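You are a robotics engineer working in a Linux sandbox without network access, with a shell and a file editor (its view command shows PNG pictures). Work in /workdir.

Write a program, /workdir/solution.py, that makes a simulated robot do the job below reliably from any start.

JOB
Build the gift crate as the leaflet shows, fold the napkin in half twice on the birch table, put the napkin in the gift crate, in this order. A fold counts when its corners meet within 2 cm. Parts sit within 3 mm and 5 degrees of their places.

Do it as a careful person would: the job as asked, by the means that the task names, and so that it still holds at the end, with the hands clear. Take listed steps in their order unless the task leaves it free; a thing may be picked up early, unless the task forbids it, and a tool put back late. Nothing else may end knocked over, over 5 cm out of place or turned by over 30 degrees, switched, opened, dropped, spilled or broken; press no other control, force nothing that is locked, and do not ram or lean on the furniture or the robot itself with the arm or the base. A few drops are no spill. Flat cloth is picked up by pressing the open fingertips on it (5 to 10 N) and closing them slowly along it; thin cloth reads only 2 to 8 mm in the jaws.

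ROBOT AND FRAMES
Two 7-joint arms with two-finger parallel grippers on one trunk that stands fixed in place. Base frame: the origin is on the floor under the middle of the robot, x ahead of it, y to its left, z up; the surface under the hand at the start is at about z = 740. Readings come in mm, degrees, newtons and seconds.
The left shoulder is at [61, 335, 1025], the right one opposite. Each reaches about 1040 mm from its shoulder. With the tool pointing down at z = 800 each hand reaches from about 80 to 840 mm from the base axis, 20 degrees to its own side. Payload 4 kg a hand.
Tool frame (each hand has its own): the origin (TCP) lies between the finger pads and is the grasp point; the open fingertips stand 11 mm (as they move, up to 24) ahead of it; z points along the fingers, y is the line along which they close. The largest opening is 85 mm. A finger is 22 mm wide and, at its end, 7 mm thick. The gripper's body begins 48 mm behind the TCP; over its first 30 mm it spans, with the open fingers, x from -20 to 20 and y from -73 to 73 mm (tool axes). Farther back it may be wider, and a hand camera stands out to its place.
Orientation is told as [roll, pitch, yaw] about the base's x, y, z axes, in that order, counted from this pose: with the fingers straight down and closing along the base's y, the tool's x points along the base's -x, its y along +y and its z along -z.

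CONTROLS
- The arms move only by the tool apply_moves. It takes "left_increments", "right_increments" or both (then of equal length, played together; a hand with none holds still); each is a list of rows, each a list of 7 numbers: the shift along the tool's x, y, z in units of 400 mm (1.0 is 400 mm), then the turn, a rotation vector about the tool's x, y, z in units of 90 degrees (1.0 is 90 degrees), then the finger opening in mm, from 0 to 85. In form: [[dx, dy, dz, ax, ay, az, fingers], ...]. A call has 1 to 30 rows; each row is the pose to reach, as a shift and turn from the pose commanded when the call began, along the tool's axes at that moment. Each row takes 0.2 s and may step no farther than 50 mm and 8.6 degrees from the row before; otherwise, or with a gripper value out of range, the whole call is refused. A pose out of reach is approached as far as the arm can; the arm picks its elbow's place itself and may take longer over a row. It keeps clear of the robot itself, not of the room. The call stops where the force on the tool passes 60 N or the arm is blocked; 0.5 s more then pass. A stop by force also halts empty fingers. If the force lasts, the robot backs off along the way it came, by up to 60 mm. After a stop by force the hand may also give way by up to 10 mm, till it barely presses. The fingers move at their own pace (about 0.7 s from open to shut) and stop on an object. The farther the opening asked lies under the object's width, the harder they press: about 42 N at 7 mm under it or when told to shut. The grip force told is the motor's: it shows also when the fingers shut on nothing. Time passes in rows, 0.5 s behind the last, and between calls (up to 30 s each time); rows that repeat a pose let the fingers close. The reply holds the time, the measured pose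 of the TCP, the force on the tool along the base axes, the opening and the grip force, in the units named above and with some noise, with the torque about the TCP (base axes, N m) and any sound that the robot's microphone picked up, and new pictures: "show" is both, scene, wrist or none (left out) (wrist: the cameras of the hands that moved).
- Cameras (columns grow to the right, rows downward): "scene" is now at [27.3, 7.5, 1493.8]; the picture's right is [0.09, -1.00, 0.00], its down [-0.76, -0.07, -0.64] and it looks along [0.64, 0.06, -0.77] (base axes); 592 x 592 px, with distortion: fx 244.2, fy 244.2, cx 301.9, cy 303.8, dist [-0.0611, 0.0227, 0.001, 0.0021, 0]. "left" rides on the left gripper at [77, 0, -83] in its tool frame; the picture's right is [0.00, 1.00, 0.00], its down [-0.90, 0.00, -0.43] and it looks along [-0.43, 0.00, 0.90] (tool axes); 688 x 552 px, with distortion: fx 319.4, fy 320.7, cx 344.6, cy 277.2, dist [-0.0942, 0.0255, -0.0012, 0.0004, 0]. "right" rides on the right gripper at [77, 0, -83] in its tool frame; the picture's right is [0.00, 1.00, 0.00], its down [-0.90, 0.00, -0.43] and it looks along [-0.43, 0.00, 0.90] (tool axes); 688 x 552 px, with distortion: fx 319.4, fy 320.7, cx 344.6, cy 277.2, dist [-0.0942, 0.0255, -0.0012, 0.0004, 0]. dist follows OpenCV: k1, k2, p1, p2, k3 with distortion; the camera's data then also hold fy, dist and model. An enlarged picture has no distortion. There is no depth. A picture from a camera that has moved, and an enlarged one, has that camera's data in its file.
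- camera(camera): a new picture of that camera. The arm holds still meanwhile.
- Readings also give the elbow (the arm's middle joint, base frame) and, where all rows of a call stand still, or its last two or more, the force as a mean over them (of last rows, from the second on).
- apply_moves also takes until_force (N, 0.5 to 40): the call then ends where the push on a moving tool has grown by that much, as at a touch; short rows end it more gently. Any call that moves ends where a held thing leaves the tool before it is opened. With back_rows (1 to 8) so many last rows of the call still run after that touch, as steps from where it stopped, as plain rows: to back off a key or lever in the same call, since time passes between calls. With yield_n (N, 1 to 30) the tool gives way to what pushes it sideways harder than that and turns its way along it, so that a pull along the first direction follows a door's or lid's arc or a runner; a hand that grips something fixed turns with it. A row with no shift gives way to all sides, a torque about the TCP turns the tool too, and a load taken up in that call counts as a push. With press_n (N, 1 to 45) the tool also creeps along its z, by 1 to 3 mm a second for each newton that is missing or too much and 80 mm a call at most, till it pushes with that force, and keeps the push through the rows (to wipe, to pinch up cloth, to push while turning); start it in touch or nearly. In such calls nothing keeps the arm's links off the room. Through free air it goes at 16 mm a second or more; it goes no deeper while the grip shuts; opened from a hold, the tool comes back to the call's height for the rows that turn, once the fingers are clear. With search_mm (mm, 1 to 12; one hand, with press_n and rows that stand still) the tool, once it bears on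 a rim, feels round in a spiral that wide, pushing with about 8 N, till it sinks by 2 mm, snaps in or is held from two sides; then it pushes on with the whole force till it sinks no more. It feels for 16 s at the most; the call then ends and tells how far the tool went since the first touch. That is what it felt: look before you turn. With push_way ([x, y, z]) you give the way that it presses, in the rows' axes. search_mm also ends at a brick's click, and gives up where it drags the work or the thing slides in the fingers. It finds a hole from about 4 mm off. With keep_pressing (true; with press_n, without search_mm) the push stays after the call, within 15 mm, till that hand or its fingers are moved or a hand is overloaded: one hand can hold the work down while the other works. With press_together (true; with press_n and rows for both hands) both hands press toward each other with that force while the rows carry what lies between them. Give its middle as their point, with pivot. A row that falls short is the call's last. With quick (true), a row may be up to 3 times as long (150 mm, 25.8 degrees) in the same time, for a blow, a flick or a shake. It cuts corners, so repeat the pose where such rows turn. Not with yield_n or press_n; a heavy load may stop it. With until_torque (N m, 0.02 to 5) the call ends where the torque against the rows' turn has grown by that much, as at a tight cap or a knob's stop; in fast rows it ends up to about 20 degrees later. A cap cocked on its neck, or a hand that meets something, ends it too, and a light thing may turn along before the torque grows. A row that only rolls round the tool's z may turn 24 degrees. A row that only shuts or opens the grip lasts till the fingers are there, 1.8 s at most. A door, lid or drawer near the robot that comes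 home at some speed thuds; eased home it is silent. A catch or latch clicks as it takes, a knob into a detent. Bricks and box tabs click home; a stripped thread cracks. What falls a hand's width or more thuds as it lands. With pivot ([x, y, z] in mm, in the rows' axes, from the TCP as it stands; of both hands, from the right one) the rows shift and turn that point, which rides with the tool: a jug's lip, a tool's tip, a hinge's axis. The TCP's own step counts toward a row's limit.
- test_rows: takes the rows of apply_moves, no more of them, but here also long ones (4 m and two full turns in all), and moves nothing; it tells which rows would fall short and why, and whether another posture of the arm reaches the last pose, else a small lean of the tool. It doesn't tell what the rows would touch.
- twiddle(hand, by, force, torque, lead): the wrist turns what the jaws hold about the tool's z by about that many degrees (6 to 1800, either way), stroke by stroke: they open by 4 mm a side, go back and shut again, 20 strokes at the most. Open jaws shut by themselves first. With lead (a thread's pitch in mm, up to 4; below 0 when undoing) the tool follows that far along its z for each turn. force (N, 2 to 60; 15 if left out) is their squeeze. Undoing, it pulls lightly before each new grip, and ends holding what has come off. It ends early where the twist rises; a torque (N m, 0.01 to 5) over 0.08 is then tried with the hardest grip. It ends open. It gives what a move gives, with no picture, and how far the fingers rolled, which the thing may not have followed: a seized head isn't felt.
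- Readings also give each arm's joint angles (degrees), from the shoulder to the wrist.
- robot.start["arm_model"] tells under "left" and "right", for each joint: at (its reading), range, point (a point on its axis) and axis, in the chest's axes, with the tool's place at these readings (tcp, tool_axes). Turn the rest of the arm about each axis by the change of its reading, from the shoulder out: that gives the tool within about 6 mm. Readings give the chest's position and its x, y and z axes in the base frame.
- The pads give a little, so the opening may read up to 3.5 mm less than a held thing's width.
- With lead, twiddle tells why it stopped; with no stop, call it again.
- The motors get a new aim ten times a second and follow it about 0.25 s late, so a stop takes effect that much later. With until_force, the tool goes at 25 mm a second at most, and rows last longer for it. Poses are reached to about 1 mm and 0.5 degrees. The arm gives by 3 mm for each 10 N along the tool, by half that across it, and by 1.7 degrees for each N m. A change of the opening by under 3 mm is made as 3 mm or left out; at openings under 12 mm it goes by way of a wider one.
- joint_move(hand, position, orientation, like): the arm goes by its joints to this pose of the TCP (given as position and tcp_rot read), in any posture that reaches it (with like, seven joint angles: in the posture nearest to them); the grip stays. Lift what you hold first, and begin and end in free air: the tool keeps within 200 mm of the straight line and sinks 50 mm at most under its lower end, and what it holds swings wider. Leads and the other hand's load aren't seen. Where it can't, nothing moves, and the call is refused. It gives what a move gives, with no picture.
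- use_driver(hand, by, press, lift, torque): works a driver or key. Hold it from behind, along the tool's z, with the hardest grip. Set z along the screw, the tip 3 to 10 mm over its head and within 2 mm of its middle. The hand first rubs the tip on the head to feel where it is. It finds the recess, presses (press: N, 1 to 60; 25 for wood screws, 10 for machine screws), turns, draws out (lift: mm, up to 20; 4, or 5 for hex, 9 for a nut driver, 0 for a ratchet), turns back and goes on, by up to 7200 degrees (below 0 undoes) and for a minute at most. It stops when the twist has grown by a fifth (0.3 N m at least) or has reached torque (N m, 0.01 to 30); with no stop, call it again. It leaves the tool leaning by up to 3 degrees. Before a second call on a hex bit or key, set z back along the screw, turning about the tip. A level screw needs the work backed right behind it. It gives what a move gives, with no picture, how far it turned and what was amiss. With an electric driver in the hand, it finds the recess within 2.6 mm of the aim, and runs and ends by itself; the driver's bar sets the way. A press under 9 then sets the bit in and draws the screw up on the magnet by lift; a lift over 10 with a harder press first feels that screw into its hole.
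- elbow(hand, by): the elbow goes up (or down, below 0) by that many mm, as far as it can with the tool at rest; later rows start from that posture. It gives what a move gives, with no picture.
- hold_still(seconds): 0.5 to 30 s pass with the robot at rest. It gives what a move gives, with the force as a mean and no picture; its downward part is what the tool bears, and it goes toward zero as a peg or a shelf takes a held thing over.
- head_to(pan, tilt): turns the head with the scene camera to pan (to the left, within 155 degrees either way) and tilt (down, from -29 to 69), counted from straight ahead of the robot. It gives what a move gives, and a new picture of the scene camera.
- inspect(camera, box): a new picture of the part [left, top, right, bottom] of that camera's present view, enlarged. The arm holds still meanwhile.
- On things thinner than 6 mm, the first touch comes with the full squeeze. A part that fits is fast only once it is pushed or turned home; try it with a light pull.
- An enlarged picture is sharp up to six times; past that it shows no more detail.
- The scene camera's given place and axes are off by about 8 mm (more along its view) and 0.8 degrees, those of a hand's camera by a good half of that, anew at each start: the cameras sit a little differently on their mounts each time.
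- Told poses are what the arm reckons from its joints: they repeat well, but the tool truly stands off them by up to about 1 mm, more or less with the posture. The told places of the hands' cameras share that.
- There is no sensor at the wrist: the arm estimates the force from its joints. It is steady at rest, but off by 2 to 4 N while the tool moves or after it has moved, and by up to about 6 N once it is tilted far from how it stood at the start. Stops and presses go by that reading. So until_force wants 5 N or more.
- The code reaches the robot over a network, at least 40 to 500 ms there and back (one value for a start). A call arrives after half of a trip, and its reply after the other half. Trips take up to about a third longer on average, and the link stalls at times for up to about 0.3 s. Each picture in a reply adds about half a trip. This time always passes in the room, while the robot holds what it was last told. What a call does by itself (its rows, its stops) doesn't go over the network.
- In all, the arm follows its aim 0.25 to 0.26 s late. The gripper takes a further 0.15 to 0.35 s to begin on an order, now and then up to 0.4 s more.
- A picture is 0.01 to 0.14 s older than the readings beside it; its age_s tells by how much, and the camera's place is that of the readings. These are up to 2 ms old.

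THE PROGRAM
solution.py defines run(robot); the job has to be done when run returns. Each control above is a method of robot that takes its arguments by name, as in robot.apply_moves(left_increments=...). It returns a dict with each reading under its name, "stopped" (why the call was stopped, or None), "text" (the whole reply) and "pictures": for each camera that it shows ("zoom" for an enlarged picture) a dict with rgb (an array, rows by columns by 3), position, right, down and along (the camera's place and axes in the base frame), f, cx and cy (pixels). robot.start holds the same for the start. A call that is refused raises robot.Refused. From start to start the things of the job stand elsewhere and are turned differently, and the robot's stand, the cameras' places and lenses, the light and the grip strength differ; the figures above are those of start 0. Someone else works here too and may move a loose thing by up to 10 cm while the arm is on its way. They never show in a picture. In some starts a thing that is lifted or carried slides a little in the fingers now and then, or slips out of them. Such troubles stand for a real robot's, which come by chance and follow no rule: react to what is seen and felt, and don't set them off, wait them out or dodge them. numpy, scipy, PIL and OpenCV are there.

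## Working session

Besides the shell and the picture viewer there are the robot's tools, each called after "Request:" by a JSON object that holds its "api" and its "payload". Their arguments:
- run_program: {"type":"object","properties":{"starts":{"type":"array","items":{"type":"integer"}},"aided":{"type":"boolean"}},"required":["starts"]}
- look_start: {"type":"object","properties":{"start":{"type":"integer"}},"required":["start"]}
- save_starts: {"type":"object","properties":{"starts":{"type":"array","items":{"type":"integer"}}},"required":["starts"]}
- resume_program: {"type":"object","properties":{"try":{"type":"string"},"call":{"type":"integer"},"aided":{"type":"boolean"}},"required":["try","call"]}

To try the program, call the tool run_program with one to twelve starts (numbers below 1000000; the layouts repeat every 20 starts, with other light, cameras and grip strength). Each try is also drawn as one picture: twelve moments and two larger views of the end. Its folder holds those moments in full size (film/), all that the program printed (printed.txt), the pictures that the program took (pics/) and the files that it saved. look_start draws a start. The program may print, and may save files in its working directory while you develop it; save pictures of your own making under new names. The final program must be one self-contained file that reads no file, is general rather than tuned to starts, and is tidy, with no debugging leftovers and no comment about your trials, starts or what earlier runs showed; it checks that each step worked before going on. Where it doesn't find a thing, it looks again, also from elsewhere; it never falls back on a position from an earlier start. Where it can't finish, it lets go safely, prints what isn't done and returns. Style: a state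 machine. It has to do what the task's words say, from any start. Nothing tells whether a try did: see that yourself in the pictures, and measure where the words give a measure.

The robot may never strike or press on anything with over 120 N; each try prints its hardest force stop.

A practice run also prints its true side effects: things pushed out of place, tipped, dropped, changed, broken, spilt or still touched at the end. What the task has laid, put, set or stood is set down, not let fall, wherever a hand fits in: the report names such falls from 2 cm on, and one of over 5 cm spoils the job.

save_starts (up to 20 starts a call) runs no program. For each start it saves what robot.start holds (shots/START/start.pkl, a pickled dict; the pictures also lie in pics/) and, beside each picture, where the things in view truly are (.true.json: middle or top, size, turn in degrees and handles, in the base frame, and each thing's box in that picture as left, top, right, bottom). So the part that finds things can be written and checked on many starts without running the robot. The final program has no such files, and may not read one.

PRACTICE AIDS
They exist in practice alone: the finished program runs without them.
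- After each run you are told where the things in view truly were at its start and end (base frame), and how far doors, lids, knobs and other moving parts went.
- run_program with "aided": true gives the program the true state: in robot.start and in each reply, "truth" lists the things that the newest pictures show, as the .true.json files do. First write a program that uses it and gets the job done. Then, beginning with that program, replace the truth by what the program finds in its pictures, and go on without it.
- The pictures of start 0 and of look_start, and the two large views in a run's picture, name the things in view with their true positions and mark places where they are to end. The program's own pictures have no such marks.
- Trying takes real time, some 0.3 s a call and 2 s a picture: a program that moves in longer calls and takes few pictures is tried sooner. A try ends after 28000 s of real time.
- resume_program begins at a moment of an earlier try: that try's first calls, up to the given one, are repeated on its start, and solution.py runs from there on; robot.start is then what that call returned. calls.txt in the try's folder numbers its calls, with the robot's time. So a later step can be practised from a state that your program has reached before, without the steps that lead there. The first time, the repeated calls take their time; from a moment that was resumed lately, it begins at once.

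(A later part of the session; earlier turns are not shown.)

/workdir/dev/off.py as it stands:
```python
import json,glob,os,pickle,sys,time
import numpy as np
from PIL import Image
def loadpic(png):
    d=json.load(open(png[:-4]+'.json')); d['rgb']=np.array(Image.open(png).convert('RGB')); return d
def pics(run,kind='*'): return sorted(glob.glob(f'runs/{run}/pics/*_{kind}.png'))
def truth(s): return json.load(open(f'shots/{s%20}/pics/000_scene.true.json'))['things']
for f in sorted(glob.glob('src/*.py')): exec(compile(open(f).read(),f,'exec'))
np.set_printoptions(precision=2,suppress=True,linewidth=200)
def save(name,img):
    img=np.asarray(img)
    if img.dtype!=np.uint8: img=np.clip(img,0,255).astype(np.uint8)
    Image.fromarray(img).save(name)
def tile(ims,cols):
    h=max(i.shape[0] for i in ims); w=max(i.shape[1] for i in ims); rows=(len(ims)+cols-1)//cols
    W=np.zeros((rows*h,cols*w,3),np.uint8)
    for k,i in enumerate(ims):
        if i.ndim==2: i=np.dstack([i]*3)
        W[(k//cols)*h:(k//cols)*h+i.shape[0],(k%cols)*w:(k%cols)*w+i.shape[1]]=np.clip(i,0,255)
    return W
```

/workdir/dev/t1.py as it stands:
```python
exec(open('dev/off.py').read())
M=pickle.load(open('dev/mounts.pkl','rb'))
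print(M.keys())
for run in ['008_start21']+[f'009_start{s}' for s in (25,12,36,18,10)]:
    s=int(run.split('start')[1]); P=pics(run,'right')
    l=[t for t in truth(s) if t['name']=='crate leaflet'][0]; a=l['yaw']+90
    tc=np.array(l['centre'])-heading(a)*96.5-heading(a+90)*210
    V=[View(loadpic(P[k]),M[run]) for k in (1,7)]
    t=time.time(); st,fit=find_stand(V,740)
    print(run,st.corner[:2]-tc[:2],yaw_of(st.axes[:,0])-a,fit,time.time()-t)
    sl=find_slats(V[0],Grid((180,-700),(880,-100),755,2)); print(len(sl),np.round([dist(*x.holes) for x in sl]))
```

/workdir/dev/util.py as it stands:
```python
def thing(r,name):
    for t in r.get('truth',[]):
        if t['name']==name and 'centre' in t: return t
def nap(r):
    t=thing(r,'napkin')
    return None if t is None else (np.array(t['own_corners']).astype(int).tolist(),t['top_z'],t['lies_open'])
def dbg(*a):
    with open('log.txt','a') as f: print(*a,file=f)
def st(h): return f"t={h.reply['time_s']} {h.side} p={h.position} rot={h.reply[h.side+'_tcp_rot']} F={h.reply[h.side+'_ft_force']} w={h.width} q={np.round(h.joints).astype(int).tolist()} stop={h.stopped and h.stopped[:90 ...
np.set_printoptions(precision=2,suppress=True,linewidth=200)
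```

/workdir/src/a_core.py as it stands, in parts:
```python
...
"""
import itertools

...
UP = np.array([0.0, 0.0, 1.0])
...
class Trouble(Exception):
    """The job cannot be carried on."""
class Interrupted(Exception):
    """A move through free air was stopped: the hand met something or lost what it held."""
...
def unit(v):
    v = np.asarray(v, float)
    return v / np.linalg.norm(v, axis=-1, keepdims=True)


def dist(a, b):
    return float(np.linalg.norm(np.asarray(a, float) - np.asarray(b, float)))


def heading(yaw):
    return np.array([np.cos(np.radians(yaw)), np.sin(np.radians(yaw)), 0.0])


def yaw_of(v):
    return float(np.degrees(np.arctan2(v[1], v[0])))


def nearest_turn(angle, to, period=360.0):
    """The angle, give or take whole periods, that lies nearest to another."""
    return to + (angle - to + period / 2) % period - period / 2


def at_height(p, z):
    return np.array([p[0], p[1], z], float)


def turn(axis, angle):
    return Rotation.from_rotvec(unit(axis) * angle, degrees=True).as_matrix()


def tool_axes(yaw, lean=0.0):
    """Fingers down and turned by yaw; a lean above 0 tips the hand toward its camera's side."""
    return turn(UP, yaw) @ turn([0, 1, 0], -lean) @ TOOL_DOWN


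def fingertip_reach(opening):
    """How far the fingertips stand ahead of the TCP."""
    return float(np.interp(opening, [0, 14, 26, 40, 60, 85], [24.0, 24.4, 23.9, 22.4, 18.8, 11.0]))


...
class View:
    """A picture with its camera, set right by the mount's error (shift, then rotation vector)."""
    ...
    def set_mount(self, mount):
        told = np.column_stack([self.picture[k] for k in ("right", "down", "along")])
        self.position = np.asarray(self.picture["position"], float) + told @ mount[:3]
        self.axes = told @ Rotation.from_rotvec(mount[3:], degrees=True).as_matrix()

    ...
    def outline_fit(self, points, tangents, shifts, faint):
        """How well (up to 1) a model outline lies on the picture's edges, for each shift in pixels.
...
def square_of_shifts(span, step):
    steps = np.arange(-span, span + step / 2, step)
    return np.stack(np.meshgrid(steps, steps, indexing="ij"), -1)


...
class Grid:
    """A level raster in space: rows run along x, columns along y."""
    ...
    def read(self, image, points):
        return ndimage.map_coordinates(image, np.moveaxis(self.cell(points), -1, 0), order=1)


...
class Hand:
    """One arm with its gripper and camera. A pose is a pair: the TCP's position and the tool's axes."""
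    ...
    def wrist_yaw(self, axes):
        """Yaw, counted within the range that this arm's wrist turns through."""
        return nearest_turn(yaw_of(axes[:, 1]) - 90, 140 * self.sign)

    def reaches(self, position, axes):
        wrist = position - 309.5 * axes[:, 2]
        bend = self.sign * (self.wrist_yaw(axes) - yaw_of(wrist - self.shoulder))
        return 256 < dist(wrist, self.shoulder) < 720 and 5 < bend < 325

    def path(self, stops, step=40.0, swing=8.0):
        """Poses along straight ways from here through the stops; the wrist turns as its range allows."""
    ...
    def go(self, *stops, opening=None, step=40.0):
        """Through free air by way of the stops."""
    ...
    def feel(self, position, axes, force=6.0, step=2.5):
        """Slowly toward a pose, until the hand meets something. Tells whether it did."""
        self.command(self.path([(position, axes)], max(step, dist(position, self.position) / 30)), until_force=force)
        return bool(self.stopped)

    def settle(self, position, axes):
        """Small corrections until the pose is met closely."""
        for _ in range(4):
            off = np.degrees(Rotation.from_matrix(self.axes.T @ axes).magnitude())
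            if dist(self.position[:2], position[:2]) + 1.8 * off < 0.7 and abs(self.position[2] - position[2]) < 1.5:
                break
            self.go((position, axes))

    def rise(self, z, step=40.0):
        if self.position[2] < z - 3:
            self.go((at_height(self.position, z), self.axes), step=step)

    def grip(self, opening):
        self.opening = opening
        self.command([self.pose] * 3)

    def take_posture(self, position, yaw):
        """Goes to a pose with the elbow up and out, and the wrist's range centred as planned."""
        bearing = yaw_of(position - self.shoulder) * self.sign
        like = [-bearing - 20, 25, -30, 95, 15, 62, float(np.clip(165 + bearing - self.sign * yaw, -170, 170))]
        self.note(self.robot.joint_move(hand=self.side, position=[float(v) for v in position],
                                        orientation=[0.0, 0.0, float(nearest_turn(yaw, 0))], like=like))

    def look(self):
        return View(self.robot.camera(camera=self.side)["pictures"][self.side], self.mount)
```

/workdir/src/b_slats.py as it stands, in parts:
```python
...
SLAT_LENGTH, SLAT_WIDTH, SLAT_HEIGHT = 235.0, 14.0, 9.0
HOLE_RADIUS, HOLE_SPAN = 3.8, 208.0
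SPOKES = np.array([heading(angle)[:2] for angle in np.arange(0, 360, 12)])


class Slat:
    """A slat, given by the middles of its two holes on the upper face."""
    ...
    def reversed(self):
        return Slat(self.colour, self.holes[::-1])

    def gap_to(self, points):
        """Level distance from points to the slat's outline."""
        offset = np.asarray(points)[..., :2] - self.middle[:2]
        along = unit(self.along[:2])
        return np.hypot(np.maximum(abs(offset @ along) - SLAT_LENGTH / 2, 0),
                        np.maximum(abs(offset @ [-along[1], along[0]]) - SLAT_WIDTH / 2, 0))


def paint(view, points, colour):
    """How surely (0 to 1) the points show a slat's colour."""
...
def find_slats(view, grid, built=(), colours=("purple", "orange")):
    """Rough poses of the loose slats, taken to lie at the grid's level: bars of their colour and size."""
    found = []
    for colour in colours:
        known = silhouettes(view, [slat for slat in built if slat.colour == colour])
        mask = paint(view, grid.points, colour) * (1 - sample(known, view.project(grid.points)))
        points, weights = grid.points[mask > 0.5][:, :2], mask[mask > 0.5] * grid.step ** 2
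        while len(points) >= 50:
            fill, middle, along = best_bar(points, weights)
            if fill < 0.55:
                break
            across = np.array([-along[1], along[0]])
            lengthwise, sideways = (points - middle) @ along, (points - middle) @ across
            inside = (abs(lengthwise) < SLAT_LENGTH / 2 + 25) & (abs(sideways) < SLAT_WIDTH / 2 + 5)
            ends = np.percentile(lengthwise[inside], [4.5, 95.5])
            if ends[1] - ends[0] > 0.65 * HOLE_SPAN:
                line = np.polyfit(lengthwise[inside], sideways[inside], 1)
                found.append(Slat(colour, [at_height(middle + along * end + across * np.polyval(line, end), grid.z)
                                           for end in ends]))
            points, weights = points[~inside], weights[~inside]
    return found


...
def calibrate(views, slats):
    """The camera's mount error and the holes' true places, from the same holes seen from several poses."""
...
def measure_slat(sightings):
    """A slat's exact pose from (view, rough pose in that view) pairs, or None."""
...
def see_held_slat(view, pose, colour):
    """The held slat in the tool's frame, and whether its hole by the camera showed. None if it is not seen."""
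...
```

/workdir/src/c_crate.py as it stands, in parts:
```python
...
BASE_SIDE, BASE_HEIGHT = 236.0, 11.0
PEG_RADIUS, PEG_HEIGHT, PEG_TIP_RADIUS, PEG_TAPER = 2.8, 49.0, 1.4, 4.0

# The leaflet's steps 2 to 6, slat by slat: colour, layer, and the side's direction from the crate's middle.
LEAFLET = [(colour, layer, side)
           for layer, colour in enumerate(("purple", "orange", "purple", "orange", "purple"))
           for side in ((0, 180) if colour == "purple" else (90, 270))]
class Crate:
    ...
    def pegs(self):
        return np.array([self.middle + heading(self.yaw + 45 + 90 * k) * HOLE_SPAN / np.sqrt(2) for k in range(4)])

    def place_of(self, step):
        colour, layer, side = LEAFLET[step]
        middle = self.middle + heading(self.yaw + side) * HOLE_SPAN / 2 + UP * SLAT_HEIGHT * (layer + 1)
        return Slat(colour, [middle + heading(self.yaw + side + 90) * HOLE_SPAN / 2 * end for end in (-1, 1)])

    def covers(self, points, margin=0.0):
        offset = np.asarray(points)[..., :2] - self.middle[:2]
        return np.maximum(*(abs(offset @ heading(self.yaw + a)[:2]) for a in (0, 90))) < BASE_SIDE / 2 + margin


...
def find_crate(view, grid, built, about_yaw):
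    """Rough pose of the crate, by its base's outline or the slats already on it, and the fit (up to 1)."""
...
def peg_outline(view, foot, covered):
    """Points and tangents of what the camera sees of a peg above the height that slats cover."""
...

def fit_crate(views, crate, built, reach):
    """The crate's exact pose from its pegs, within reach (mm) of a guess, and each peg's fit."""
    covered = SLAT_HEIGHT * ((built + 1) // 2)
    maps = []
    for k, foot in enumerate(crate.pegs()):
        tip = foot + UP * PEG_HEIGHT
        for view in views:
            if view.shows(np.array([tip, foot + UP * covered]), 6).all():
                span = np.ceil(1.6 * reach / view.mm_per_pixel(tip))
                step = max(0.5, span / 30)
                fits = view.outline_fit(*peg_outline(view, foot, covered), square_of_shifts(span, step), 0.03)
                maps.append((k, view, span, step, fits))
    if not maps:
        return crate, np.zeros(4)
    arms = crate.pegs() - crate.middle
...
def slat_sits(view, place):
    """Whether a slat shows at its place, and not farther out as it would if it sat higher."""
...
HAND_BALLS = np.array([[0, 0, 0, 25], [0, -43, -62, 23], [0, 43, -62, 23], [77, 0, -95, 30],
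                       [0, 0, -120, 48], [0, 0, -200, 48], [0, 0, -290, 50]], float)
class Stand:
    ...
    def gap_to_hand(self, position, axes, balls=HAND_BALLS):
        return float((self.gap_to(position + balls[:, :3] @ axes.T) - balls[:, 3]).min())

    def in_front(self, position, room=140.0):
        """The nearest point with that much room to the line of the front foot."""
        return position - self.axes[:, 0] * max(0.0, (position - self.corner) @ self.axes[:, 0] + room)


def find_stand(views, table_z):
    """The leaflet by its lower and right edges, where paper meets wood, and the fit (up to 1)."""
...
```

```bash
cd /workdir && sed -i 's/M\[run\])/M[run][0])/' dev/t1.py && python3 dev/t1.py; cat > dev/t2.py <<'E'
exec(open('dev/off.py').read())
for run in ('006_start0','006_start3','006_start12'):
    print(open(f'runs/{run}/calls.txt').read()[-10:])
    for p in pics(run,'right')[-2:]:
        v=View(loadpic(p))
        told=np.column_stack([v.picture[k] for k in ("right","down","along")])
        C=np.array([[0,1,0],[-0.9,0,-0.43],[-0.43,0,0.9]]); C=unit(C).T
        axes=told@C.T; pos=v.position-axes@[77,0,-83]
        h=see_held_slat(v,(pos,axes),'purple'); print(p,h and (h[0].middle,h[0].along,h[1]))
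E
python3 dev/t2.py
```

```text
dict_keys(['008_start21', '009_start25', '009_start12', '009_start36', '009_start18', '009_start10'])
008_start21 [3.65 3.28] -0.5000000000000002 0.3154221773147583 0.35762619972229004
9 [213. 214. 214. 212. 214. 216. 217. 208. 216.]
009_start25 [ 3.61 -2.76] 0.25 0.5053086429834366 0.3561089038848877
10 [214. 214. 214. 214. 213. 212. 214. 208. 207. 202.]
009_start12 [ 2.77 -1.  ] -0.25 0.5455076694488525 0.366286039352417
10 [213. 216. 216. 216. 216. 214. 214. 214. 212. 208.]
009_start36 [ 3.91 -1.24] 0.25000000000000044 0.6280331313610077 0.3550446033477783
10 [212. 212. 214. 213. 215. 214. 211. 214. 208. 208.]
009_start18 [ 4.41 -3.74] 0.25000000000000044 0.5845189690589905 0.3587512969970703
10 [213. 214. 213. 214. 213. 211. 212. 211. 215. 192.]
009_start10 [3.32 0.15] 0.5000000000000002 0.6102637648582458 0.3671293258666992
10 [211. 214. 208. 210. 202. 210. 212. 214. 212. 211.]
ply_moves

runs/006_start0/pics/012_right.png (array([0.  , 0.56, 9.99]), array([ 1.  , -0.01,  0.  ]), False)
runs/006_start0/pics/016_right.png (array([0.  , 0.52, 9.65]), array([ 1.  , -0.  ,  0.01]), False)
ply_moves

runs/006_start3/pics/012_right.png (array([ 0.  ,  5.13, 11.25]), array([ 1.  , -0.  , -0.01]), False)
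runs/006_start3/pics/016_right.png (array([ 0.  ,  5.07, 10.81]), array([ 1.  , -0.  , -0.01]), False)
ply_moves

runs/006_start12/pics/012_right.png (array([ 0.  ,  1.49, 15.65]), array([ 1.  , -0.  , -0.01]), False)
runs/006_start12/pics/016_right.png (array([ 0.  ,  1.52, 15.55]), array([ 1., -0., -0.]), False)
```

```bash
cd /workdir && sed -i 's/\[4.5, 95.5\]/[5.5, 94.5]/' src/b_slats.py && cat > src/f_build.py <<'E'


# ---------------------------------------------------------------- building the crate

SLAT_OPENING = 26.0     # the open fingers fit between two slats in a row
GRIP_DEPTH = 7.5        # how far the fingertips reach down a slat's sides
GRIP_OFFSET = 18.0      # from the slat's middle toward the camera, which then sees a hole
CARRY_HEIGHT = 112.0    # of the TCP over the table: a held slat passes over the pegs

# Where the right hand looks for things from, as (x, y, height over the table); the first two mostly show all.
STATIONS = [(450, -380, 320), (430, -100, 320), (380, -560, 320), (620, -430, 330), (330, -200, 320), (420, 120, 320)]


def planned_hold(colour, offset, lean):
    """A slat in the tool's frame, gripped off its middle and with the hand leaning along it."""
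    along, down = turn([0, 1, 0], lean)[:, [0, 2]].T
    middle = fingertip_reach(SLAT_WIDTH) * UP + down * (11 * abs(along[2]) - GRIP_DEPTH) - along * offset
    return Slat(colour, [middle + along * HOLE_SPAN / 2 * end for end in (-1, 1)])


def pose_for(slat, hold):
    """The tool's pose at which a slat held that way lies at the given place."""
    axes = slat.axes() @ hold.axes(-UP).T
    return slat.middle - axes @ hold.middle, axes


def raised(pose, by):
    return pose[0] + UP * by, pose[1]


class Builder:
    """The states that build the crate with the right hand. Each returns the state that follows."""

    def __init__(self, work, then):
        self.work, self.hand, self.then = work, work.right, then
        self.step = 0           # slats in place
        self.loose = []         # slats seen lying about
        self.vacated = []       # level places from which slats were taken
        self.blocked = []       # points beside which the fingers did not get down
        self.slat = self.hold = self.grasp = self.place = None
        self.misses = 0

    @property
    def colour(self):
        return LEAFLET[self.step][0]

    def built(self):
        return [self.work.crate.place_of(step) for step in range(self.step)]

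    def travel(self, pose, opening=None):
        balls = HAND_BALLS
        if self.hold:
            balls = np.vstack([balls, np.column_stack([np.linspace(*self.hold.holes, 7), np.full(7, 16.0)])])
        self.work.travel(self.hand, pose, self.work.table_z + CARRY_HEIGHT, opening, balls)

    def look_from(self, station):
        x, y, height = station
        self.travel((np.array([x, y, self.work.table_z + height], float), tool_axes(-90)), 85)
        return self.hand.look()

    def note_slats(self, view):
        """Adds the slats in a view to those known; of two sightings the more complete one is kept."""
        grid = Grid((150, -750), (900, 350), self.work.table_z + 15, 2.5)
        for slat in find_slats(view, grid, self.built()):
            twins = [k for k in self.loose if k.colour == slat.colour and abs(k.along @ slat.along) > 0.98
                     and k.gap_to(slat.middle) < 10]
            if not twins or dist(*slat.holes) > dist(*twins[0].holes) + 8:
                self.loose = [k for k in self.loose if k not in twins] + [slat]

    def get_to_know(self):
        """Finds the slats, sets the hand's camera right by their holes, and finds the leaflet."""
        work, views = self.work, []
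        self.loose = []
        for station in STATIONS:
            views.append(self.look_from(station))
            self.note_slats(views[-1])
            work.stand, fit = find_stand(views, work.table_z)
            if len(views) >= 2 and len(self.loose) >= 6 and fit * len(views) > 0.35:
                break
        else:
            raise Trouble("the slats or the leaflet were not found")
        middle = np.median([slat.middle for slat in self.loose], 0)
        for yaw, lean, shift in ((-90, 20, (20, 40, 125)), (-130, -22, (30, 0, 175)), (-180, 0, (0, 0, 145)),
                                 (-20, 0, (0, 0, 165)), (-90, 0, (20, 20, 145))):
            self.travel((middle + shift, tool_axes(yaw, lean)))
            views.append(self.hand.look())
        mount, holes = calibrate(views[-5:], self.loose)
        dbg('mount', mount, len(holes), np.median(holes[:, 2]), 'stand', work.stand.corner, fit)
        if len(holes) < 8:
            return self.get_to_know
        self.hand.mount = mount
        work.table_z = float(np.median(holes[:, 2])) - SLAT_HEIGHT - BOARD_HEIGHT
        self.loose = []
        for view in views[:-5]:
            view.set_mount(mount)
            self.note_slats(view)
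        work.stand, _ = find_stand(views[:-5], work.table_z)
        work.locate_crate(self.hand, 0, views[:-5])
        return self.choose_slat

    def survey(self):
        """Looks for the loose slats anew."""
        self.hold, self.loose = None, []
        self.work.locate_crate(self.hand, self.step)
        for station in STATIONS:
            self.note_slats(self.look_from(station))
            if len(self.loose) >= len(LEAFLET) - self.step and any(k.colour == self.colour for k in self.loose):
                break
        if not any(slat.colour == self.colour for slat in self.loose):
            raise Trouble(f"no loose {self.colour} slat was found")
        return self.choose_slat

    def best_grasp(self, slat, room=None):
        """The cheapest way to take a slat, as (cost, slat with its second hole on the camera's side, hold).

        room tells how much free room lies round points at the slat's level.
        """
        best = (np.inf, None, None)
        for way, offset, lean in itertools.product((slat, slat.reversed()),
                                                   (GRIP_OFFSET, 32, 0, -35, 60, -70, 85, -90, 110, -110),
                                                   (0, 12, -12, 20, -20, 28, -28, -36)):
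            hold = planned_hold(slat.colour, offset, lean)
            position, axes = pose_for(way, hold)
            cost = abs(offset - GRIP_OFFSET) / 40 + abs(lean) / 10 + 4 * (not self.fit_to_place(hold))
            cost += abs(self.hand.wrist_yaw(axes) + 110) / 200
            cost += sum(8 * max(0.0, 1 - dist(way.points(offset)[:2], spot[:2]) / 130) for spot in self.blocked)
            if cost >= best[0] or not self.hand.reaches(position, axes):
                continue
            cost += max(0.0, 14 - self.work.stand.gap_to_hand(position, axes)) * 1.5
            if self.work.crate.covers(position + axes @ [77, 0, -83], 35) and lean > 12:
                cost += 6
            if room:
                fingers = way.points(offset + np.array([-11, 0, 11])[:, None], [-20, -13, 13, 20])
                cost += max(0.0, 3 - room(fingers).min()) * 3
            if cost < best[0]:
                best = (cost, way, hold)
        return best

    @staticmethod
    def fit_to_place(hold):
        """Whether a slat held this way can be measured and threaded onto the pegs."""
        return 5 < -hold.middle[0] < 55 and abs(hold.along[2]) < 0.16 and hold.middle[2] < 26

    def choose_slat(self):
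        """Chooses the easiest slat of the colour that the leaflet asks for next."""
        fitting = [slat for slat in self.loose if slat.colour == self.colour]
        if not fitting:
            return self.survey
        middle = np.median([slat.middle for slat in self.loose], 0)
        plans = [(self.best_grasp(slat), slat) for slat in fitting]
        (cost, way, _), chosen = min(plans, key=lambda plan: plan[0][0] + dist(plan[1].middle, middle) / 200)
        if way is None:
            raise Trouble("a slat lies out of reach")
        self.loose.remove(chosen)
        self.slat = way
        return self.inspect_slat

    def look_at_slat(self, aside, height):
        """A picture from above the slat, as low as the arm and the leaflet allow, and the slat in it."""
        axes = tool_axes(yaw_of(self.slat.along) + 180)
        shifts = [aside, -aside, aside / 2, -aside / 2, 0.0]
        for z, shift in itertools.product(self.slat.middle[2] + height + np.arange(0, 200, 20), shifts):
            position = at_height(self.slat.points(0.0, shift * np.sign(self.slat.axes()[0, 1] + 1e-6)), z)
            if self.hand.reaches(position, axes) and self.work.stand.gap_to_hand(position, axes) > 18:
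                break
        self.travel((position, axes), 70)
        view = self.hand.look()
        grid = Grid(self.slat.middle - 190, self.slat.middle + 190, self.slat.middle[2], 1.5)
        near = [slat for slat in find_slats(view, grid, self.built(), [self.colour])
                if self.slat.gap_to(slat.holes).mean() < 20]
        return view, min(near, key=lambda slat: self.slat.gap_to(slat.holes).mean(), default=None)

    def inspect_slat(self):
        """Measures the chosen slat from two sides and plans the grasp."""
        sightings = [self.look_at_slat(70, 145), self.look_at_slat(0, 105)]
        slat = all(rough for _, rough in sightings) and measure_slat(sightings)
        if not slat:
            dbg('not measured', [r and r.holes for _, r in sightings])
            return self.survey
        view = sightings[1][0]
        grid = Grid(slat.middle - 150, slat.middle + 150, slat.middle[2], 1.0)
        taken = np.maximum(paint(view, grid.points, "purple"), paint(view, grid.points, "orange")) > 0.5
        taken = ndimage.binary_opening(taken & (slat.gap_to(grid.points) > 2.5), iterations=2)
        taken[0, 0] = True
        room = ndimage.distance_transform_edt(~taken)
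        cost, self.slat, self.grasp = self.best_grasp(slat, lambda points: grid.read(room, points))
        if self.slat is None:
            raise Trouble("a slat lies out of reach")
        dbg('slat', self.colour, self.slat.holes.ravel(), 'cost', cost, 'hold', self.grasp.middle, self.grasp.along)
        return self.take_slat

    def take_slat(self):
        hand, pose = self.hand, pose_for(self.slat, self.grasp)
        self.travel(raised(pose, 45), SLAT_OPENING)
        hand.go(raised(pose, 16), step=20)
        hand.settle(*raised(pose, 16))
        hand.feel(*pose)
        dbg('down', pose[0], st(hand))
        if hand.position[2] > pose[0][2] + 3.5:
            self.blocked.append(hand.position + hand.axes[:, 2] * fingertip_reach(SLAT_OPENING))
            hand.go(raised(pose, 45))
            return self.inspect_slat
        hand.grip(0)
        dbg('grip', st(hand))
        if not 7 < hand.width < SLAT_WIDTH + 2.5:
            hand.grip(SLAT_OPENING)
            hand.go(raised(pose, 45))
            return self.survey
        if abs(self.slat.along[2]) < 0.01 and not self.work.crate.covers(self.slat.holes).any():
            self.vacated.append(self.slat)
        self.hold, self.blocked = self.grasp, []
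        hand.go(raised(pose, 25), step=12)
        return self.aim_slat if self.fit_to_place(self.hold) else self.regrip_slat

    def check_hold(self, view):
        """Measures how the slat lies in the fingers. Tells whether it is fit to be threaded."""
        seen = see_held_slat(view, self.hand.pose, self.colour) if self.hand.width > 7 else None
        dbg('held', seen and (seen[0].middle, seen[0].along * 100, seen[1]))
        if seen is None:
            if self.hand.width < 7:
                raise Interrupted("the slat has left the fingers")
            return False
        hold, whole = seen
        self.hold = hold if whole else Slat(self.colour, hold.holes + hold.along * (self.hold.middle @ hold.along))
        return whole and self.fit_to_place(hold)

    def regrip_slat(self):
        """Sets the slat down where another has lain, to take it again in the usual way."""
        hand = self.hand
        if abs(self.hold.along[2]) < 0.16:
            self.check_hold(hand.look())
        spots = [way for spot in self.vacated for way in (spot, spot.reversed())
                 if all(other.gap_to(np.linspace(*spot.holes, 20)).min() > 14 for other in self.loose)
                 and hand.reaches(*pose_for(way, self.hold))
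                 and self.work.stand.gap_to_hand(*pose_for(way, self.hold)) > 14]
        if not spots:
            raise Trouble("there is no place to set a slat down")
        spot = min(spots, key=lambda way: self.best_grasp(way)[0] + dist(pose_for(way, self.hold)[1], hand.axes) / 5)
        pose = pose_for(spot, self.hold)
        self.travel(raised(pose, 45))
        hand.go(raised(pose, 14), step=20)
        hand.feel(*raised(pose, -4))
        dbg('set down', pose[0], st(hand))
        hand.grip(SLAT_OPENING)
        self.hold = None
        hand.go(raised(pose, 45), step=20)
        self.vacated = [other for other in self.vacated if dist(other.middle, spot.middle) > 1]
        self.slat = self.best_grasp(spot)[1]
        return self.inspect_slat

    def aim_slat(self):
        """Measures the slat and the pegs in one picture, from over the crate's middle."""
        work, hand = self.work, self.hand
        side = work.crate.place_of(self.step)
        way = min((side, side.reversed()), key=lambda way: abs(hand.wrist_yaw(pose_for(way, self.hold)[1]) + 135))
        over_middle = Slat(self.colour, way.holes - way.middle + at_height(work.crate.middle, work.table_z + 98))
        position, axes = pose_for(over_middle, planned_hold(self.colour, 0, 0))
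        self.travel((position + axes[:, 0] * GRIP_OFFSET, axes))
        view = hand.look()
        if not self.check_hold(view):
            return self.regrip_slat
        near = [k for k, peg in enumerate(work.crate.pegs()) if (peg - work.crate.middle) @ way.along > 0]
        crate, fits = fit_crate([view], work.crate, self.step, 4, near)
        dbg('aim', crate.middle - work.crate.middle, crate.yaw - work.crate.yaw, fits)
        if fits[near].min() < PEG_SEEN:
            work.locate_crate(hand, self.step)
            if dist(work.crate.middle, crate.middle) > 6:
                return self.aim_slat
            crate = work.crate
        work.crate = crate
        self.place = crate.place_of(self.step)
        if self.place.along @ way.along < 0:
            self.place = self.place.reversed()
        return self.thread_slat

    def thread_slat(self):
        """Lowers the slat until the pegs' tips stand in its holes, and checks that they do."""
        hand, crate = self.hand, self.work.crate
        position, axes = pose_for(self.place, self.hold)
        if self.misses > 1:
            position = position + heading(110 * self.misses) * 1.5
        on_tips = crate.middle[2] + PEG_HEIGHT + SLAT_HEIGHT - self.place.middle[2]
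        above = raised((position, axes), on_tips + 6)
        hand.go((at_height(position, max(hand.position[2], above[0][2])), axes), above, step=25)
        hand.settle(*above)
        dbg('hover', hand.position - above[0], np.degrees(Rotation.from_matrix(axes @ hand.axes.T).as_rotvec()))
        before = self.hold
        hand.feel(*raised((position, axes), on_tips - 11))
        dbg('thread', hand.position - position, on_tips, st(hand))
        view = hand.look()
        fit_to_go_on = self.check_hold(view)
        height = hand.position[2] - position[2]
        peg = at_height(self.place.holes[1], crate.middle[2])
        in_hole = peg_in_hole(view, peg, self.place.middle[2] + height)
        dbg('in hole', in_hole)
        if fit_to_go_on and height < on_tips - 6 and abs(self.hold.along[2] - before.along[2]) < 0.03 and in_hole > 0.1:
            return self.seat_slat
        self.misses += 1
        hand.go(raised((position, axes), on_tips + 25), step=10)
        return self.aim_slat

    def seat_slat(self):
        """Lowers the slat along the pegs until it rests, and lets go."""
        hand = self.hand
        seat = at_height(hand.position, pose_for(self.place, self.hold)[0][2])
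        for _ in range(3):
            hand.feel(seat - UP * 2, hand.axes, 7, 3.5)
            dbg('seat', hand.position - seat, st(hand))
            if hand.position[2] < seat[2] + 2.5:
                break
        hand.grip(SLAT_OPENING)
        self.hold = None
        hand.go(raised(hand.pose, 20), step=10)
        return self.check_slat

    def check_slat(self):
        """Looks at the crate from above: every slat so far has to sit in its place."""
        work = self.work
        view = work.locate_crate(self.hand, self.step + 1)
        if not slat_sits(view, work.crate.place_of(self.step)):
            dbg('does not sit')
            return self.survey
        self.step, self.misses = self.step + 1, 0
        work.note_progress(f"{self.step} of {len(LEAFLET)} slats are in place")
        return self.choose_slat if self.step < len(LEAFLET) else self.then

    def recover(self):
        """After a stopped move: carries on with the slat if it is still held, else looks round."""
        self.hand.rise(self.hand.position[2] + 30)
        if self.hold and self.hand.width > 7:
            return self.aim_slat if self.fit_to_place(self.hold) else self.regrip_slat
        return self.survey if self.work.crate else self.get_to_know
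E
cat > src/z_run.py <<'E'


# ---------------------------------------------------------------- the job

class Work:
    """The hands, and what is known of the table and the things on it."""

    def __init__(self, robot):
        self.robot = robot
        self.left, self.right = Hand(robot, "left"), Hand(robot, "right")
        self.table_z = 740.0
        self.stand = self.crate = None
        self.progress = "nothing is built"
        self.visits = collections.Counter()

    def note_progress(self, text):
        self.progress = text
        self.visits.clear()
        dbg('==', text, self.right.reply['time_s'])

    def travel(self, hand, pose, lowest, opening=None, balls=HAND_BALLS):
        """To a pose, no lower than given on the way, and round the leaflet if that is in the way."""
        start, end = ((at_height(p, max(p[2], lowest)), axes) for p, axes in (hand.pose, pose))
        stops = [start, end]
        if dist(start[0][:2], end[0][:2]) < 5 and hand.position[2] > pose[0][2] and dist(start[1], end[1]) < 0.1:
            stops = []
        elif self.stand:
            gaps = [self.stand.gap_to_hand(*way, balls) for way in [start] + hand.path(stops, 15)]
            if min(gaps) < min(20, gaps[0] - 2, gaps[-1] - 2):
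                stops = [start, (self.stand.in_front(start[0]), start[1]), (self.stand.in_front(end[0]), end[1]), end]
        hand.go(*stops, pose, opening=opening)

    def locate_crate(self, hand, built, views=()):
        """Measures the crate from above; where it is not as last seen, looks for it. Returns the last picture."""
        stations = itertools.chain(views, STATIONS[1:] + STATIONS[:1])
        guess, reach = self.crate, 4
        while True:
            if guess:
                yaw = nearest_turn(guess.yaw, hand.wrist_yaw(hand.axes), 90)
                self.travel(hand, (guess.middle + UP * 180, tool_axes(yaw)), self.table_z + CARRY_HEIGHT,
                            min(hand.opening, SLAT_OPENING))
                view = hand.look()
                crate, fits = fit_crate([view], guess, built, reach)
                dbg('crate', crate.middle, round(crate.yaw, 2), fits)
                if np.sort(fits)[1] > PEG_SEEN:
                    self.crate = crate
                    return view
            view = next(stations, None)
            if view is None:
                raise Trouble("the crate was not found")
            if not isinstance(view, View):
                self.travel(hand, (np.array(view) + UP * self.table_z, tool_axes(-90)), self.table_z + CARRY_HEIGHT)
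                view = hand.look()
            grid = Grid((200, -500), (720, 280), self.table_z + BASE_HEIGHT, 2.5)
            guess, fit = find_crate(view, grid, built, self.crate.yaw if self.crate else 0.0)
            dbg('find crate', guess.middle, guess.yaw, fit)
            guess, reach = (guess if fit > 0.25 else None), 10


def run(robot):
    work = Work(robot)
    builder = Builder(work, None)
    work.left.rise(1060)
    work.left.go((np.array([400, 420, 1080.0]), tool_axes(40)))
    work.right.rise(1060)
    work.right.take_posture(np.array([450, -380, 1060.0]), -90)
    state = builder.get_to_know
    try:
        while state:
            work.visits[state.__name__] += 1
            if work.visits[state.__name__] > 8:
                raise Trouble(f"{state.__name__} keeps failing")
            try:
                dbg('-', state.__name__)
                state = state()
            except Interrupted as why:
                dbg('INTERRUPTED', why, st(work.right))
                state = state.__self__.recover
    except Trouble as trouble:
        print(f"Not finished: {trouble}; {work.progress}.")
E
python3 - <<'E'
p='/workdir/src/c_crate.py'; s=open(p).read()
s=s.replace('''def fit_crate(views, crate, built, reach):''','''def peg_in_hole(view, foot, slat_top):
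    """How well the picture shows a peg's tip standing out of a slat."""
    points, tangents = peg_outline(view, foot, min(slat_top - foot[2], PEG_HEIGHT - PEG_TAPER - 2))
    return float(view.outline_fit(points, tangents, square_of_shifts(5, 0.5), 0.03).max())


def fit_crate(views, crate, built, reach, pegs=range(4)):''')
s=s.replace('''    for k, foot in enumerate(crate.pegs()):
        tip = foot + UP * PEG_HEIGHT
''','''    for k in pegs:
        foot = crate.pegs()[k]
        tip = foot + UP * PEG_HEIGHT
''')
s=s.replace('''PEG_TIP_RADIUS, PEG_TAPER = 2.8, 49.0, 1.4, 4.0
''','''PEG_TIP_RADIUS, PEG_TAPER = 2.8, 49.0, 1.4, 4.0
PEG_SEEN = 0.25         # the least fit of a peg's outline that counts as a sighting
''')
open(p,'w').write(s)
p='/workdir/src/b_slats.py'; s=open(p).read()
s=s.replace('''HOLE_RADIUS, HOLE_SPAN = 3.8, 208.0
''','''HOLE_RADIUS, HOLE_SPAN = 3.8, 208.0
BOARD_HEIGHT = 8.0
''')
open(p,'w').write(s)
p='/workdir/src/f_build.py'; s=open(p).read()
s=s.replace('''        return [self.work.crate.place_of(step) for step in range(self.step)]''','''        return [self.work.crate.place_of(step) for step in range(self.step)]''')
s=s.replace("work.locate_crate(self.hand, 0, views[:-5])","work.locate_crate(self.hand, 0, views[1:2])")
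open(p,'w').write(s)
E
sed -i 's/^import itertools/import collections\nimport itertools/' src/a_core.py; cat src/*.py dev/util.py > solution.py; python3 -c "import solution"
```

```text
(no output)
```

Request:
{"api": "run_program", "payload": {"starts": [0], "aided": true}}

```text
start 0: the program ran to its end; ended at 400 s after 320 calls; force stops 0; side effects: none; picture: runs/010_start0/film.png
truly, at the start (base frame, mm): gift crate middle [453.0, -53.0, 770.0], turned -102.0 degrees; purple slat middle [298.0, -368.0, 752.0], turned -90.0 degrees; purple slat middle [334.0, -370.0, 752.0], turned -90.0 degrees; orange slat middle [511.0, -368.0, 752.0], turned -90.0 degrees; orange slat middle [547.0, -370.0, 752.0], turned -90.0 degrees; purple slat middle [369.0, -372.0, 752.0], turned -90.0 degrees; purple slat middle [405.0, -368.0, 752.0], turned -90.0 degrees; orange slat middle [582.0, -372.0, 752.0], turned -90.0 degrees; orange slat middle [780.0, -375.0, 744.0], turned -71.0 degrees; purple slat middle [440.0, -370.0, 752.0], turned -90.0 degrees; purple slat middle [476.0, -372.0, 752.0], turned -90.0 degrees; napkin middle [671.0, 378.0, 759.0], its own corners [[612.0, 483.0, 745.0], [576.0, 305.0, 756.0], [726.0, 270.0, 745.0], [768.0, 447.0, 745.0]], 30% lying open; birch table top [548.0, 50.0, 740.0], turned -90.0 degrees; gift crate top [453.0, -53.0, 751.0], turned -102.0 degrees; crate leaflet middle [725.0, 7.0, 873.0], turned -91.0 degrees; slat board middle [458.0, -370.0, 744.0], turned -90.0 degrees
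truly, at the end (base frame, mm): gift crate middle [453.0, -53.0, 770.0], turned -102.0 degrees; purple slat middle [351.0, -31.0, 791.0], turned -102.0 degrees; purple slat middle [555.0, -74.0, 791.0], turned -102.0 degrees; orange slat middle [475.0, 50.0, 764.0], turned 168.0 degrees; orange slat middle [432.0, -155.0, 764.0], turned 168.0 degrees; purple slat middle [352.0, -31.0, 773.0], turned -102.0 degrees; purple slat middle [555.0, -74.0, 773.0], turned -102.0 degrees; orange slat middle [475.0, 50.0, 782.0], turned 168.0 degrees; orange slat middle [432.0, -154.0, 782.0], turned 168.0 degrees; purple slat middle [352.0, -31.0, 755.0], turned -102.0 degrees; purple slat middle [556.0, -74.0, 755.0], turned -102.0 degrees; napkin middle [671.0, 378.0, 759.0], its own corners [[612.0, 483.0, 745.0], [576.0, 305.0, 756.0], [726.0, 270.0, 745.0], [768.0, 447.0, 745.0]], 30% lying open; birch table top [548.0, 50.0, 740.0], turned -90.0 degrees; gift crate top [453.0, -53.0, 751.0], turned -102.0 degrees; crate leaflet middle [725.0, 7.0, 873.0], turned -91.0 degrees; slat board middle [458.0, -370.0, 744.0], turned -90.0 degrees
```

```bash
cd /workdir; cut -c1-190 runs/010_start0/log.txt | head -48; grep -E "^(aim|crate|in hole|hover)" runs/010_start0/log.txt | tail -28 | cut -c1-100
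```

```text
- get_to_know
mount [ 0.4  -3.48  8.79 -0.09 -0.3   0.33] 18 756.7237535366282 stand [ 633. -200.  740.] 0.40341246128082275
find crate [452.86 -52.78 750.72] -12.0 0.4015365838506673
crate [452.76 -53.31 750.72] -11.72 [0.56 0.48 0.42 0.63]
- choose_slat
- inspect_slat
slat purple [ 475.18 -476.4   756.76  475.81 -268.39  755.77] cost 0.09914161027619726 hold [-18.    0.   16.9] [1. 0. 0.]
- take_slat
down [ 475.55 -354.31  773.08] t=45.4 right p=[ 475.4 -354.3  773.2] rot=[-0.5, -0.3, -90.0] F=[-1.2, -3.3, -0.2] w=25.5 q=[-16, 40, -18, 111, 22, 33, 73] stop=None
grip t=47.2 right p=[ 475.4 -354.3  773.2] rot=[-0.5, -0.4, -90.0] F=[-1.6, -3.4, 0.4] w=14.0 q=[-16, 40, -18, 111, 22, 33, 73] stop=None
- aim_slat
held (array([-18.52,   0.21,  17.25]), array([99.99,  0.44, -1.28]), True)
aim [ 0.6 -0.7  0. ] -0.0389559944491058 [0.52 0.5  0.   0.  ]
- thread_slat
hover [-0.41 -0.4  -0.14] [-0.15  0.44 -0.21]
thread [ 0.29  0.5  38.06] 49.0 t=59.3 right p=[559.  -56.3 814.8] rot=[0.1, -1.1, -101.3] F=[-0.6, -1.9, 0.5] w=14.0 q=[20, 50, -17, 76, 17, 57, 38] stop=None
held (array([-18.32,  -0.45,  17.19]), array([99.99,  0.43, -1.09]), True)
in hole 0.5498374104499817
- seat_slat
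seat [ 0.2  -0.3  -0.31] t=62.5 right p=[559.2 -56.6 776.4] rot=[0.1, -0.7, -101.3] F=[-1.0, -3.7, 1.9] w=14.0 q=[20, 53, -17, 78, 18, 52, 37] stop=None
- check_slat
crate [452.86 -53.61 750.72] -11.76 [0.45 0.56 0.28 0.49]
== 1 of 10 slats are in place 66.9
- choose_slat
- inspect_slat
slat purple [ 439.73 -474.7   756.66  440.5  -266.69  756.58] cost 0.09894087057922916 hold [-18.    0.   16.9] [1. 0. 0.]
- take_slat
down [ 440.19 -352.69  773.51] t=78.9 right p=[ 440.6 -352.5  773.3] rot=[0.2, -0.1, -90.5] F=[0.0, -1.1, -0.4] w=25.5 q=[-14, 37, -15, 118, 21, 27, 73] stop=None
grip t=80.6 right p=[ 440.5 -352.2  773.2] rot=[0.2, -0.1, -90.5] F=[-0.5, -2.0, -0.3] w=14.0 q=[-14, 37, -15, 118, 20, 27, 73] stop=None
- aim_slat
held (array([-18.04,  -0.86,  17.83]), array([100.  ,   0.19,  -0.87]), True)
aim [-0.4  0.1  0. ] 0.0 [0.54 0.47 0.   0.  ]
- thread_slat
hover [ 0.34 -0.13 -0.19] [-0.24 -0.15  0.26]
thread [ 0.14 -0.03 37.91] 49.0 t=91.3 right p=[355.3 -14.7 815.3] rot=[-0.2, -0.3, -101.4] F=[-0.2, -2.0, 0.7] w=14.0 q=[35, 36, -16, 107, 15, 40, 18] stop=None
held (array([-18.45,  -0.38,  17.17]), array([100.  ,   0.45,  -0.43]), True)
in hole 0.6356924176216125
- seat_slat
seat [ 0.3  -0.2  -1.02] t=94.4 right p=[355.6 -14.9 775.8] rot=[-0.1, -0.2, -101.5] F=[0.2, -1.6, 3.5] w=14.0 q=[37, 40, -14, 108, 17, 34, 16] stop=None
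- check_slat
crate [452.96 -53.71 750.72] -11.8 [0.48 0.48 0.34 0.49]
== 2 of 10 slats are in place 98.9
- choose_slat
- inspect_slat
slat orange [ 510.56 -472.52  756.62  511.38 -264.54  756.61] cost 0.09886084431017253 hold [-18.    0.   16.9] [1. 0. 0.]
- take_slat
down [ 511.04 -350.53  773.51] t=110.7 right p=[ 511.2 -350.1  773.3] rot=[0.0, -0.1, -90.1] F=[-1.4, -2.4, 0.9] w=25.5 q=[-13, 42, -16, 105, 18, 36, 76] stop=None
grip t=112.2 right p=[ 511.3 -350.1  773.2] rot=[0.0, -0.1, -90.1] F=[-1.2, -2.9, 0.7] w=14.0 q=[-13, 42, -16, 105, 18, 36, 76] stop=None
in hole 0.6168597340583801
crate [452.66 -53.31 750.72] -11.95 [0.35 0.38 0.18 0.37]
aim [ 0.6 -0.1  0. ] 0.0389559944491058 [0.51 0.32 0.   0.  ]
hover [ 0.08 -0.28 -0.15] [ 0.38  0.02 -0.08]
in hole 0.6488417983055115
crate [453.16 -53.21 750.72] -11.87 [0.43 0.44 0.3  0.38]
aim [-0.2 -0.2  0. ] -0.0389559944491058 [0.48 0.44 0.   0.  ]
hover [-0.39 -0.32 -0.36] [ 0.29  0.04 -0.09]
in hole 0.6103093028068542
crate [453.06 -53.11 750.72] -11.95 [0.41 0.41 0.24 0.39]
aim [-0.1  0.3  0. ] 0.0 [0.5  0.   0.   0.47]
hover [ 0.69 -0.72 -0.45] [ 0.13 -0.36 -0.29]
in hole 0.567142903804779
crate [452.86 -53.31 750.72] -11.95 [0.34 0.27 0.28 0.61]
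crate [452.76 -52.91 750.72] -11.91 [0.33 0.44 0.23 0.47]
aim [0.2 0.1 0. ] 0.0 [0.41 0.   0.   0.5 ]
hover [ 0.31 -0.28 -0.23] [-0.19  0.06  0.07]
in hole 0.6473879218101501
crate [452.56 -52.71 750.72] -11.87 [0.36 0.28 0.11 0.32]
aim [-0.4 -0.4  0. ] -0.1168679833473174 [0.29 0.5  0.   0.  ]
hover [-0.58  0.04  0.79] [-0.12  0.13 -0.39]
in hole 0.6409617066383362
crate [452.96 -53.21 750.72] -11.99 [0.66 0.44 0.14 0.4 ]
crate [452.86 -52.81 750.72] -11.91 [0.39 0.21 0.46 0.61]
aim [-0.8 -0.5  0. ] -0.194779972245529 [0.47 0.51 0.   0.  ]
hover [-0.13  0.1   0.6 ] [-0.12  0.13 -0.02]
in hole 0.5844905972480774
crate [453.16 -53.41 750.72] -12.03 [0.74 0.63 0.41 0.43]
```

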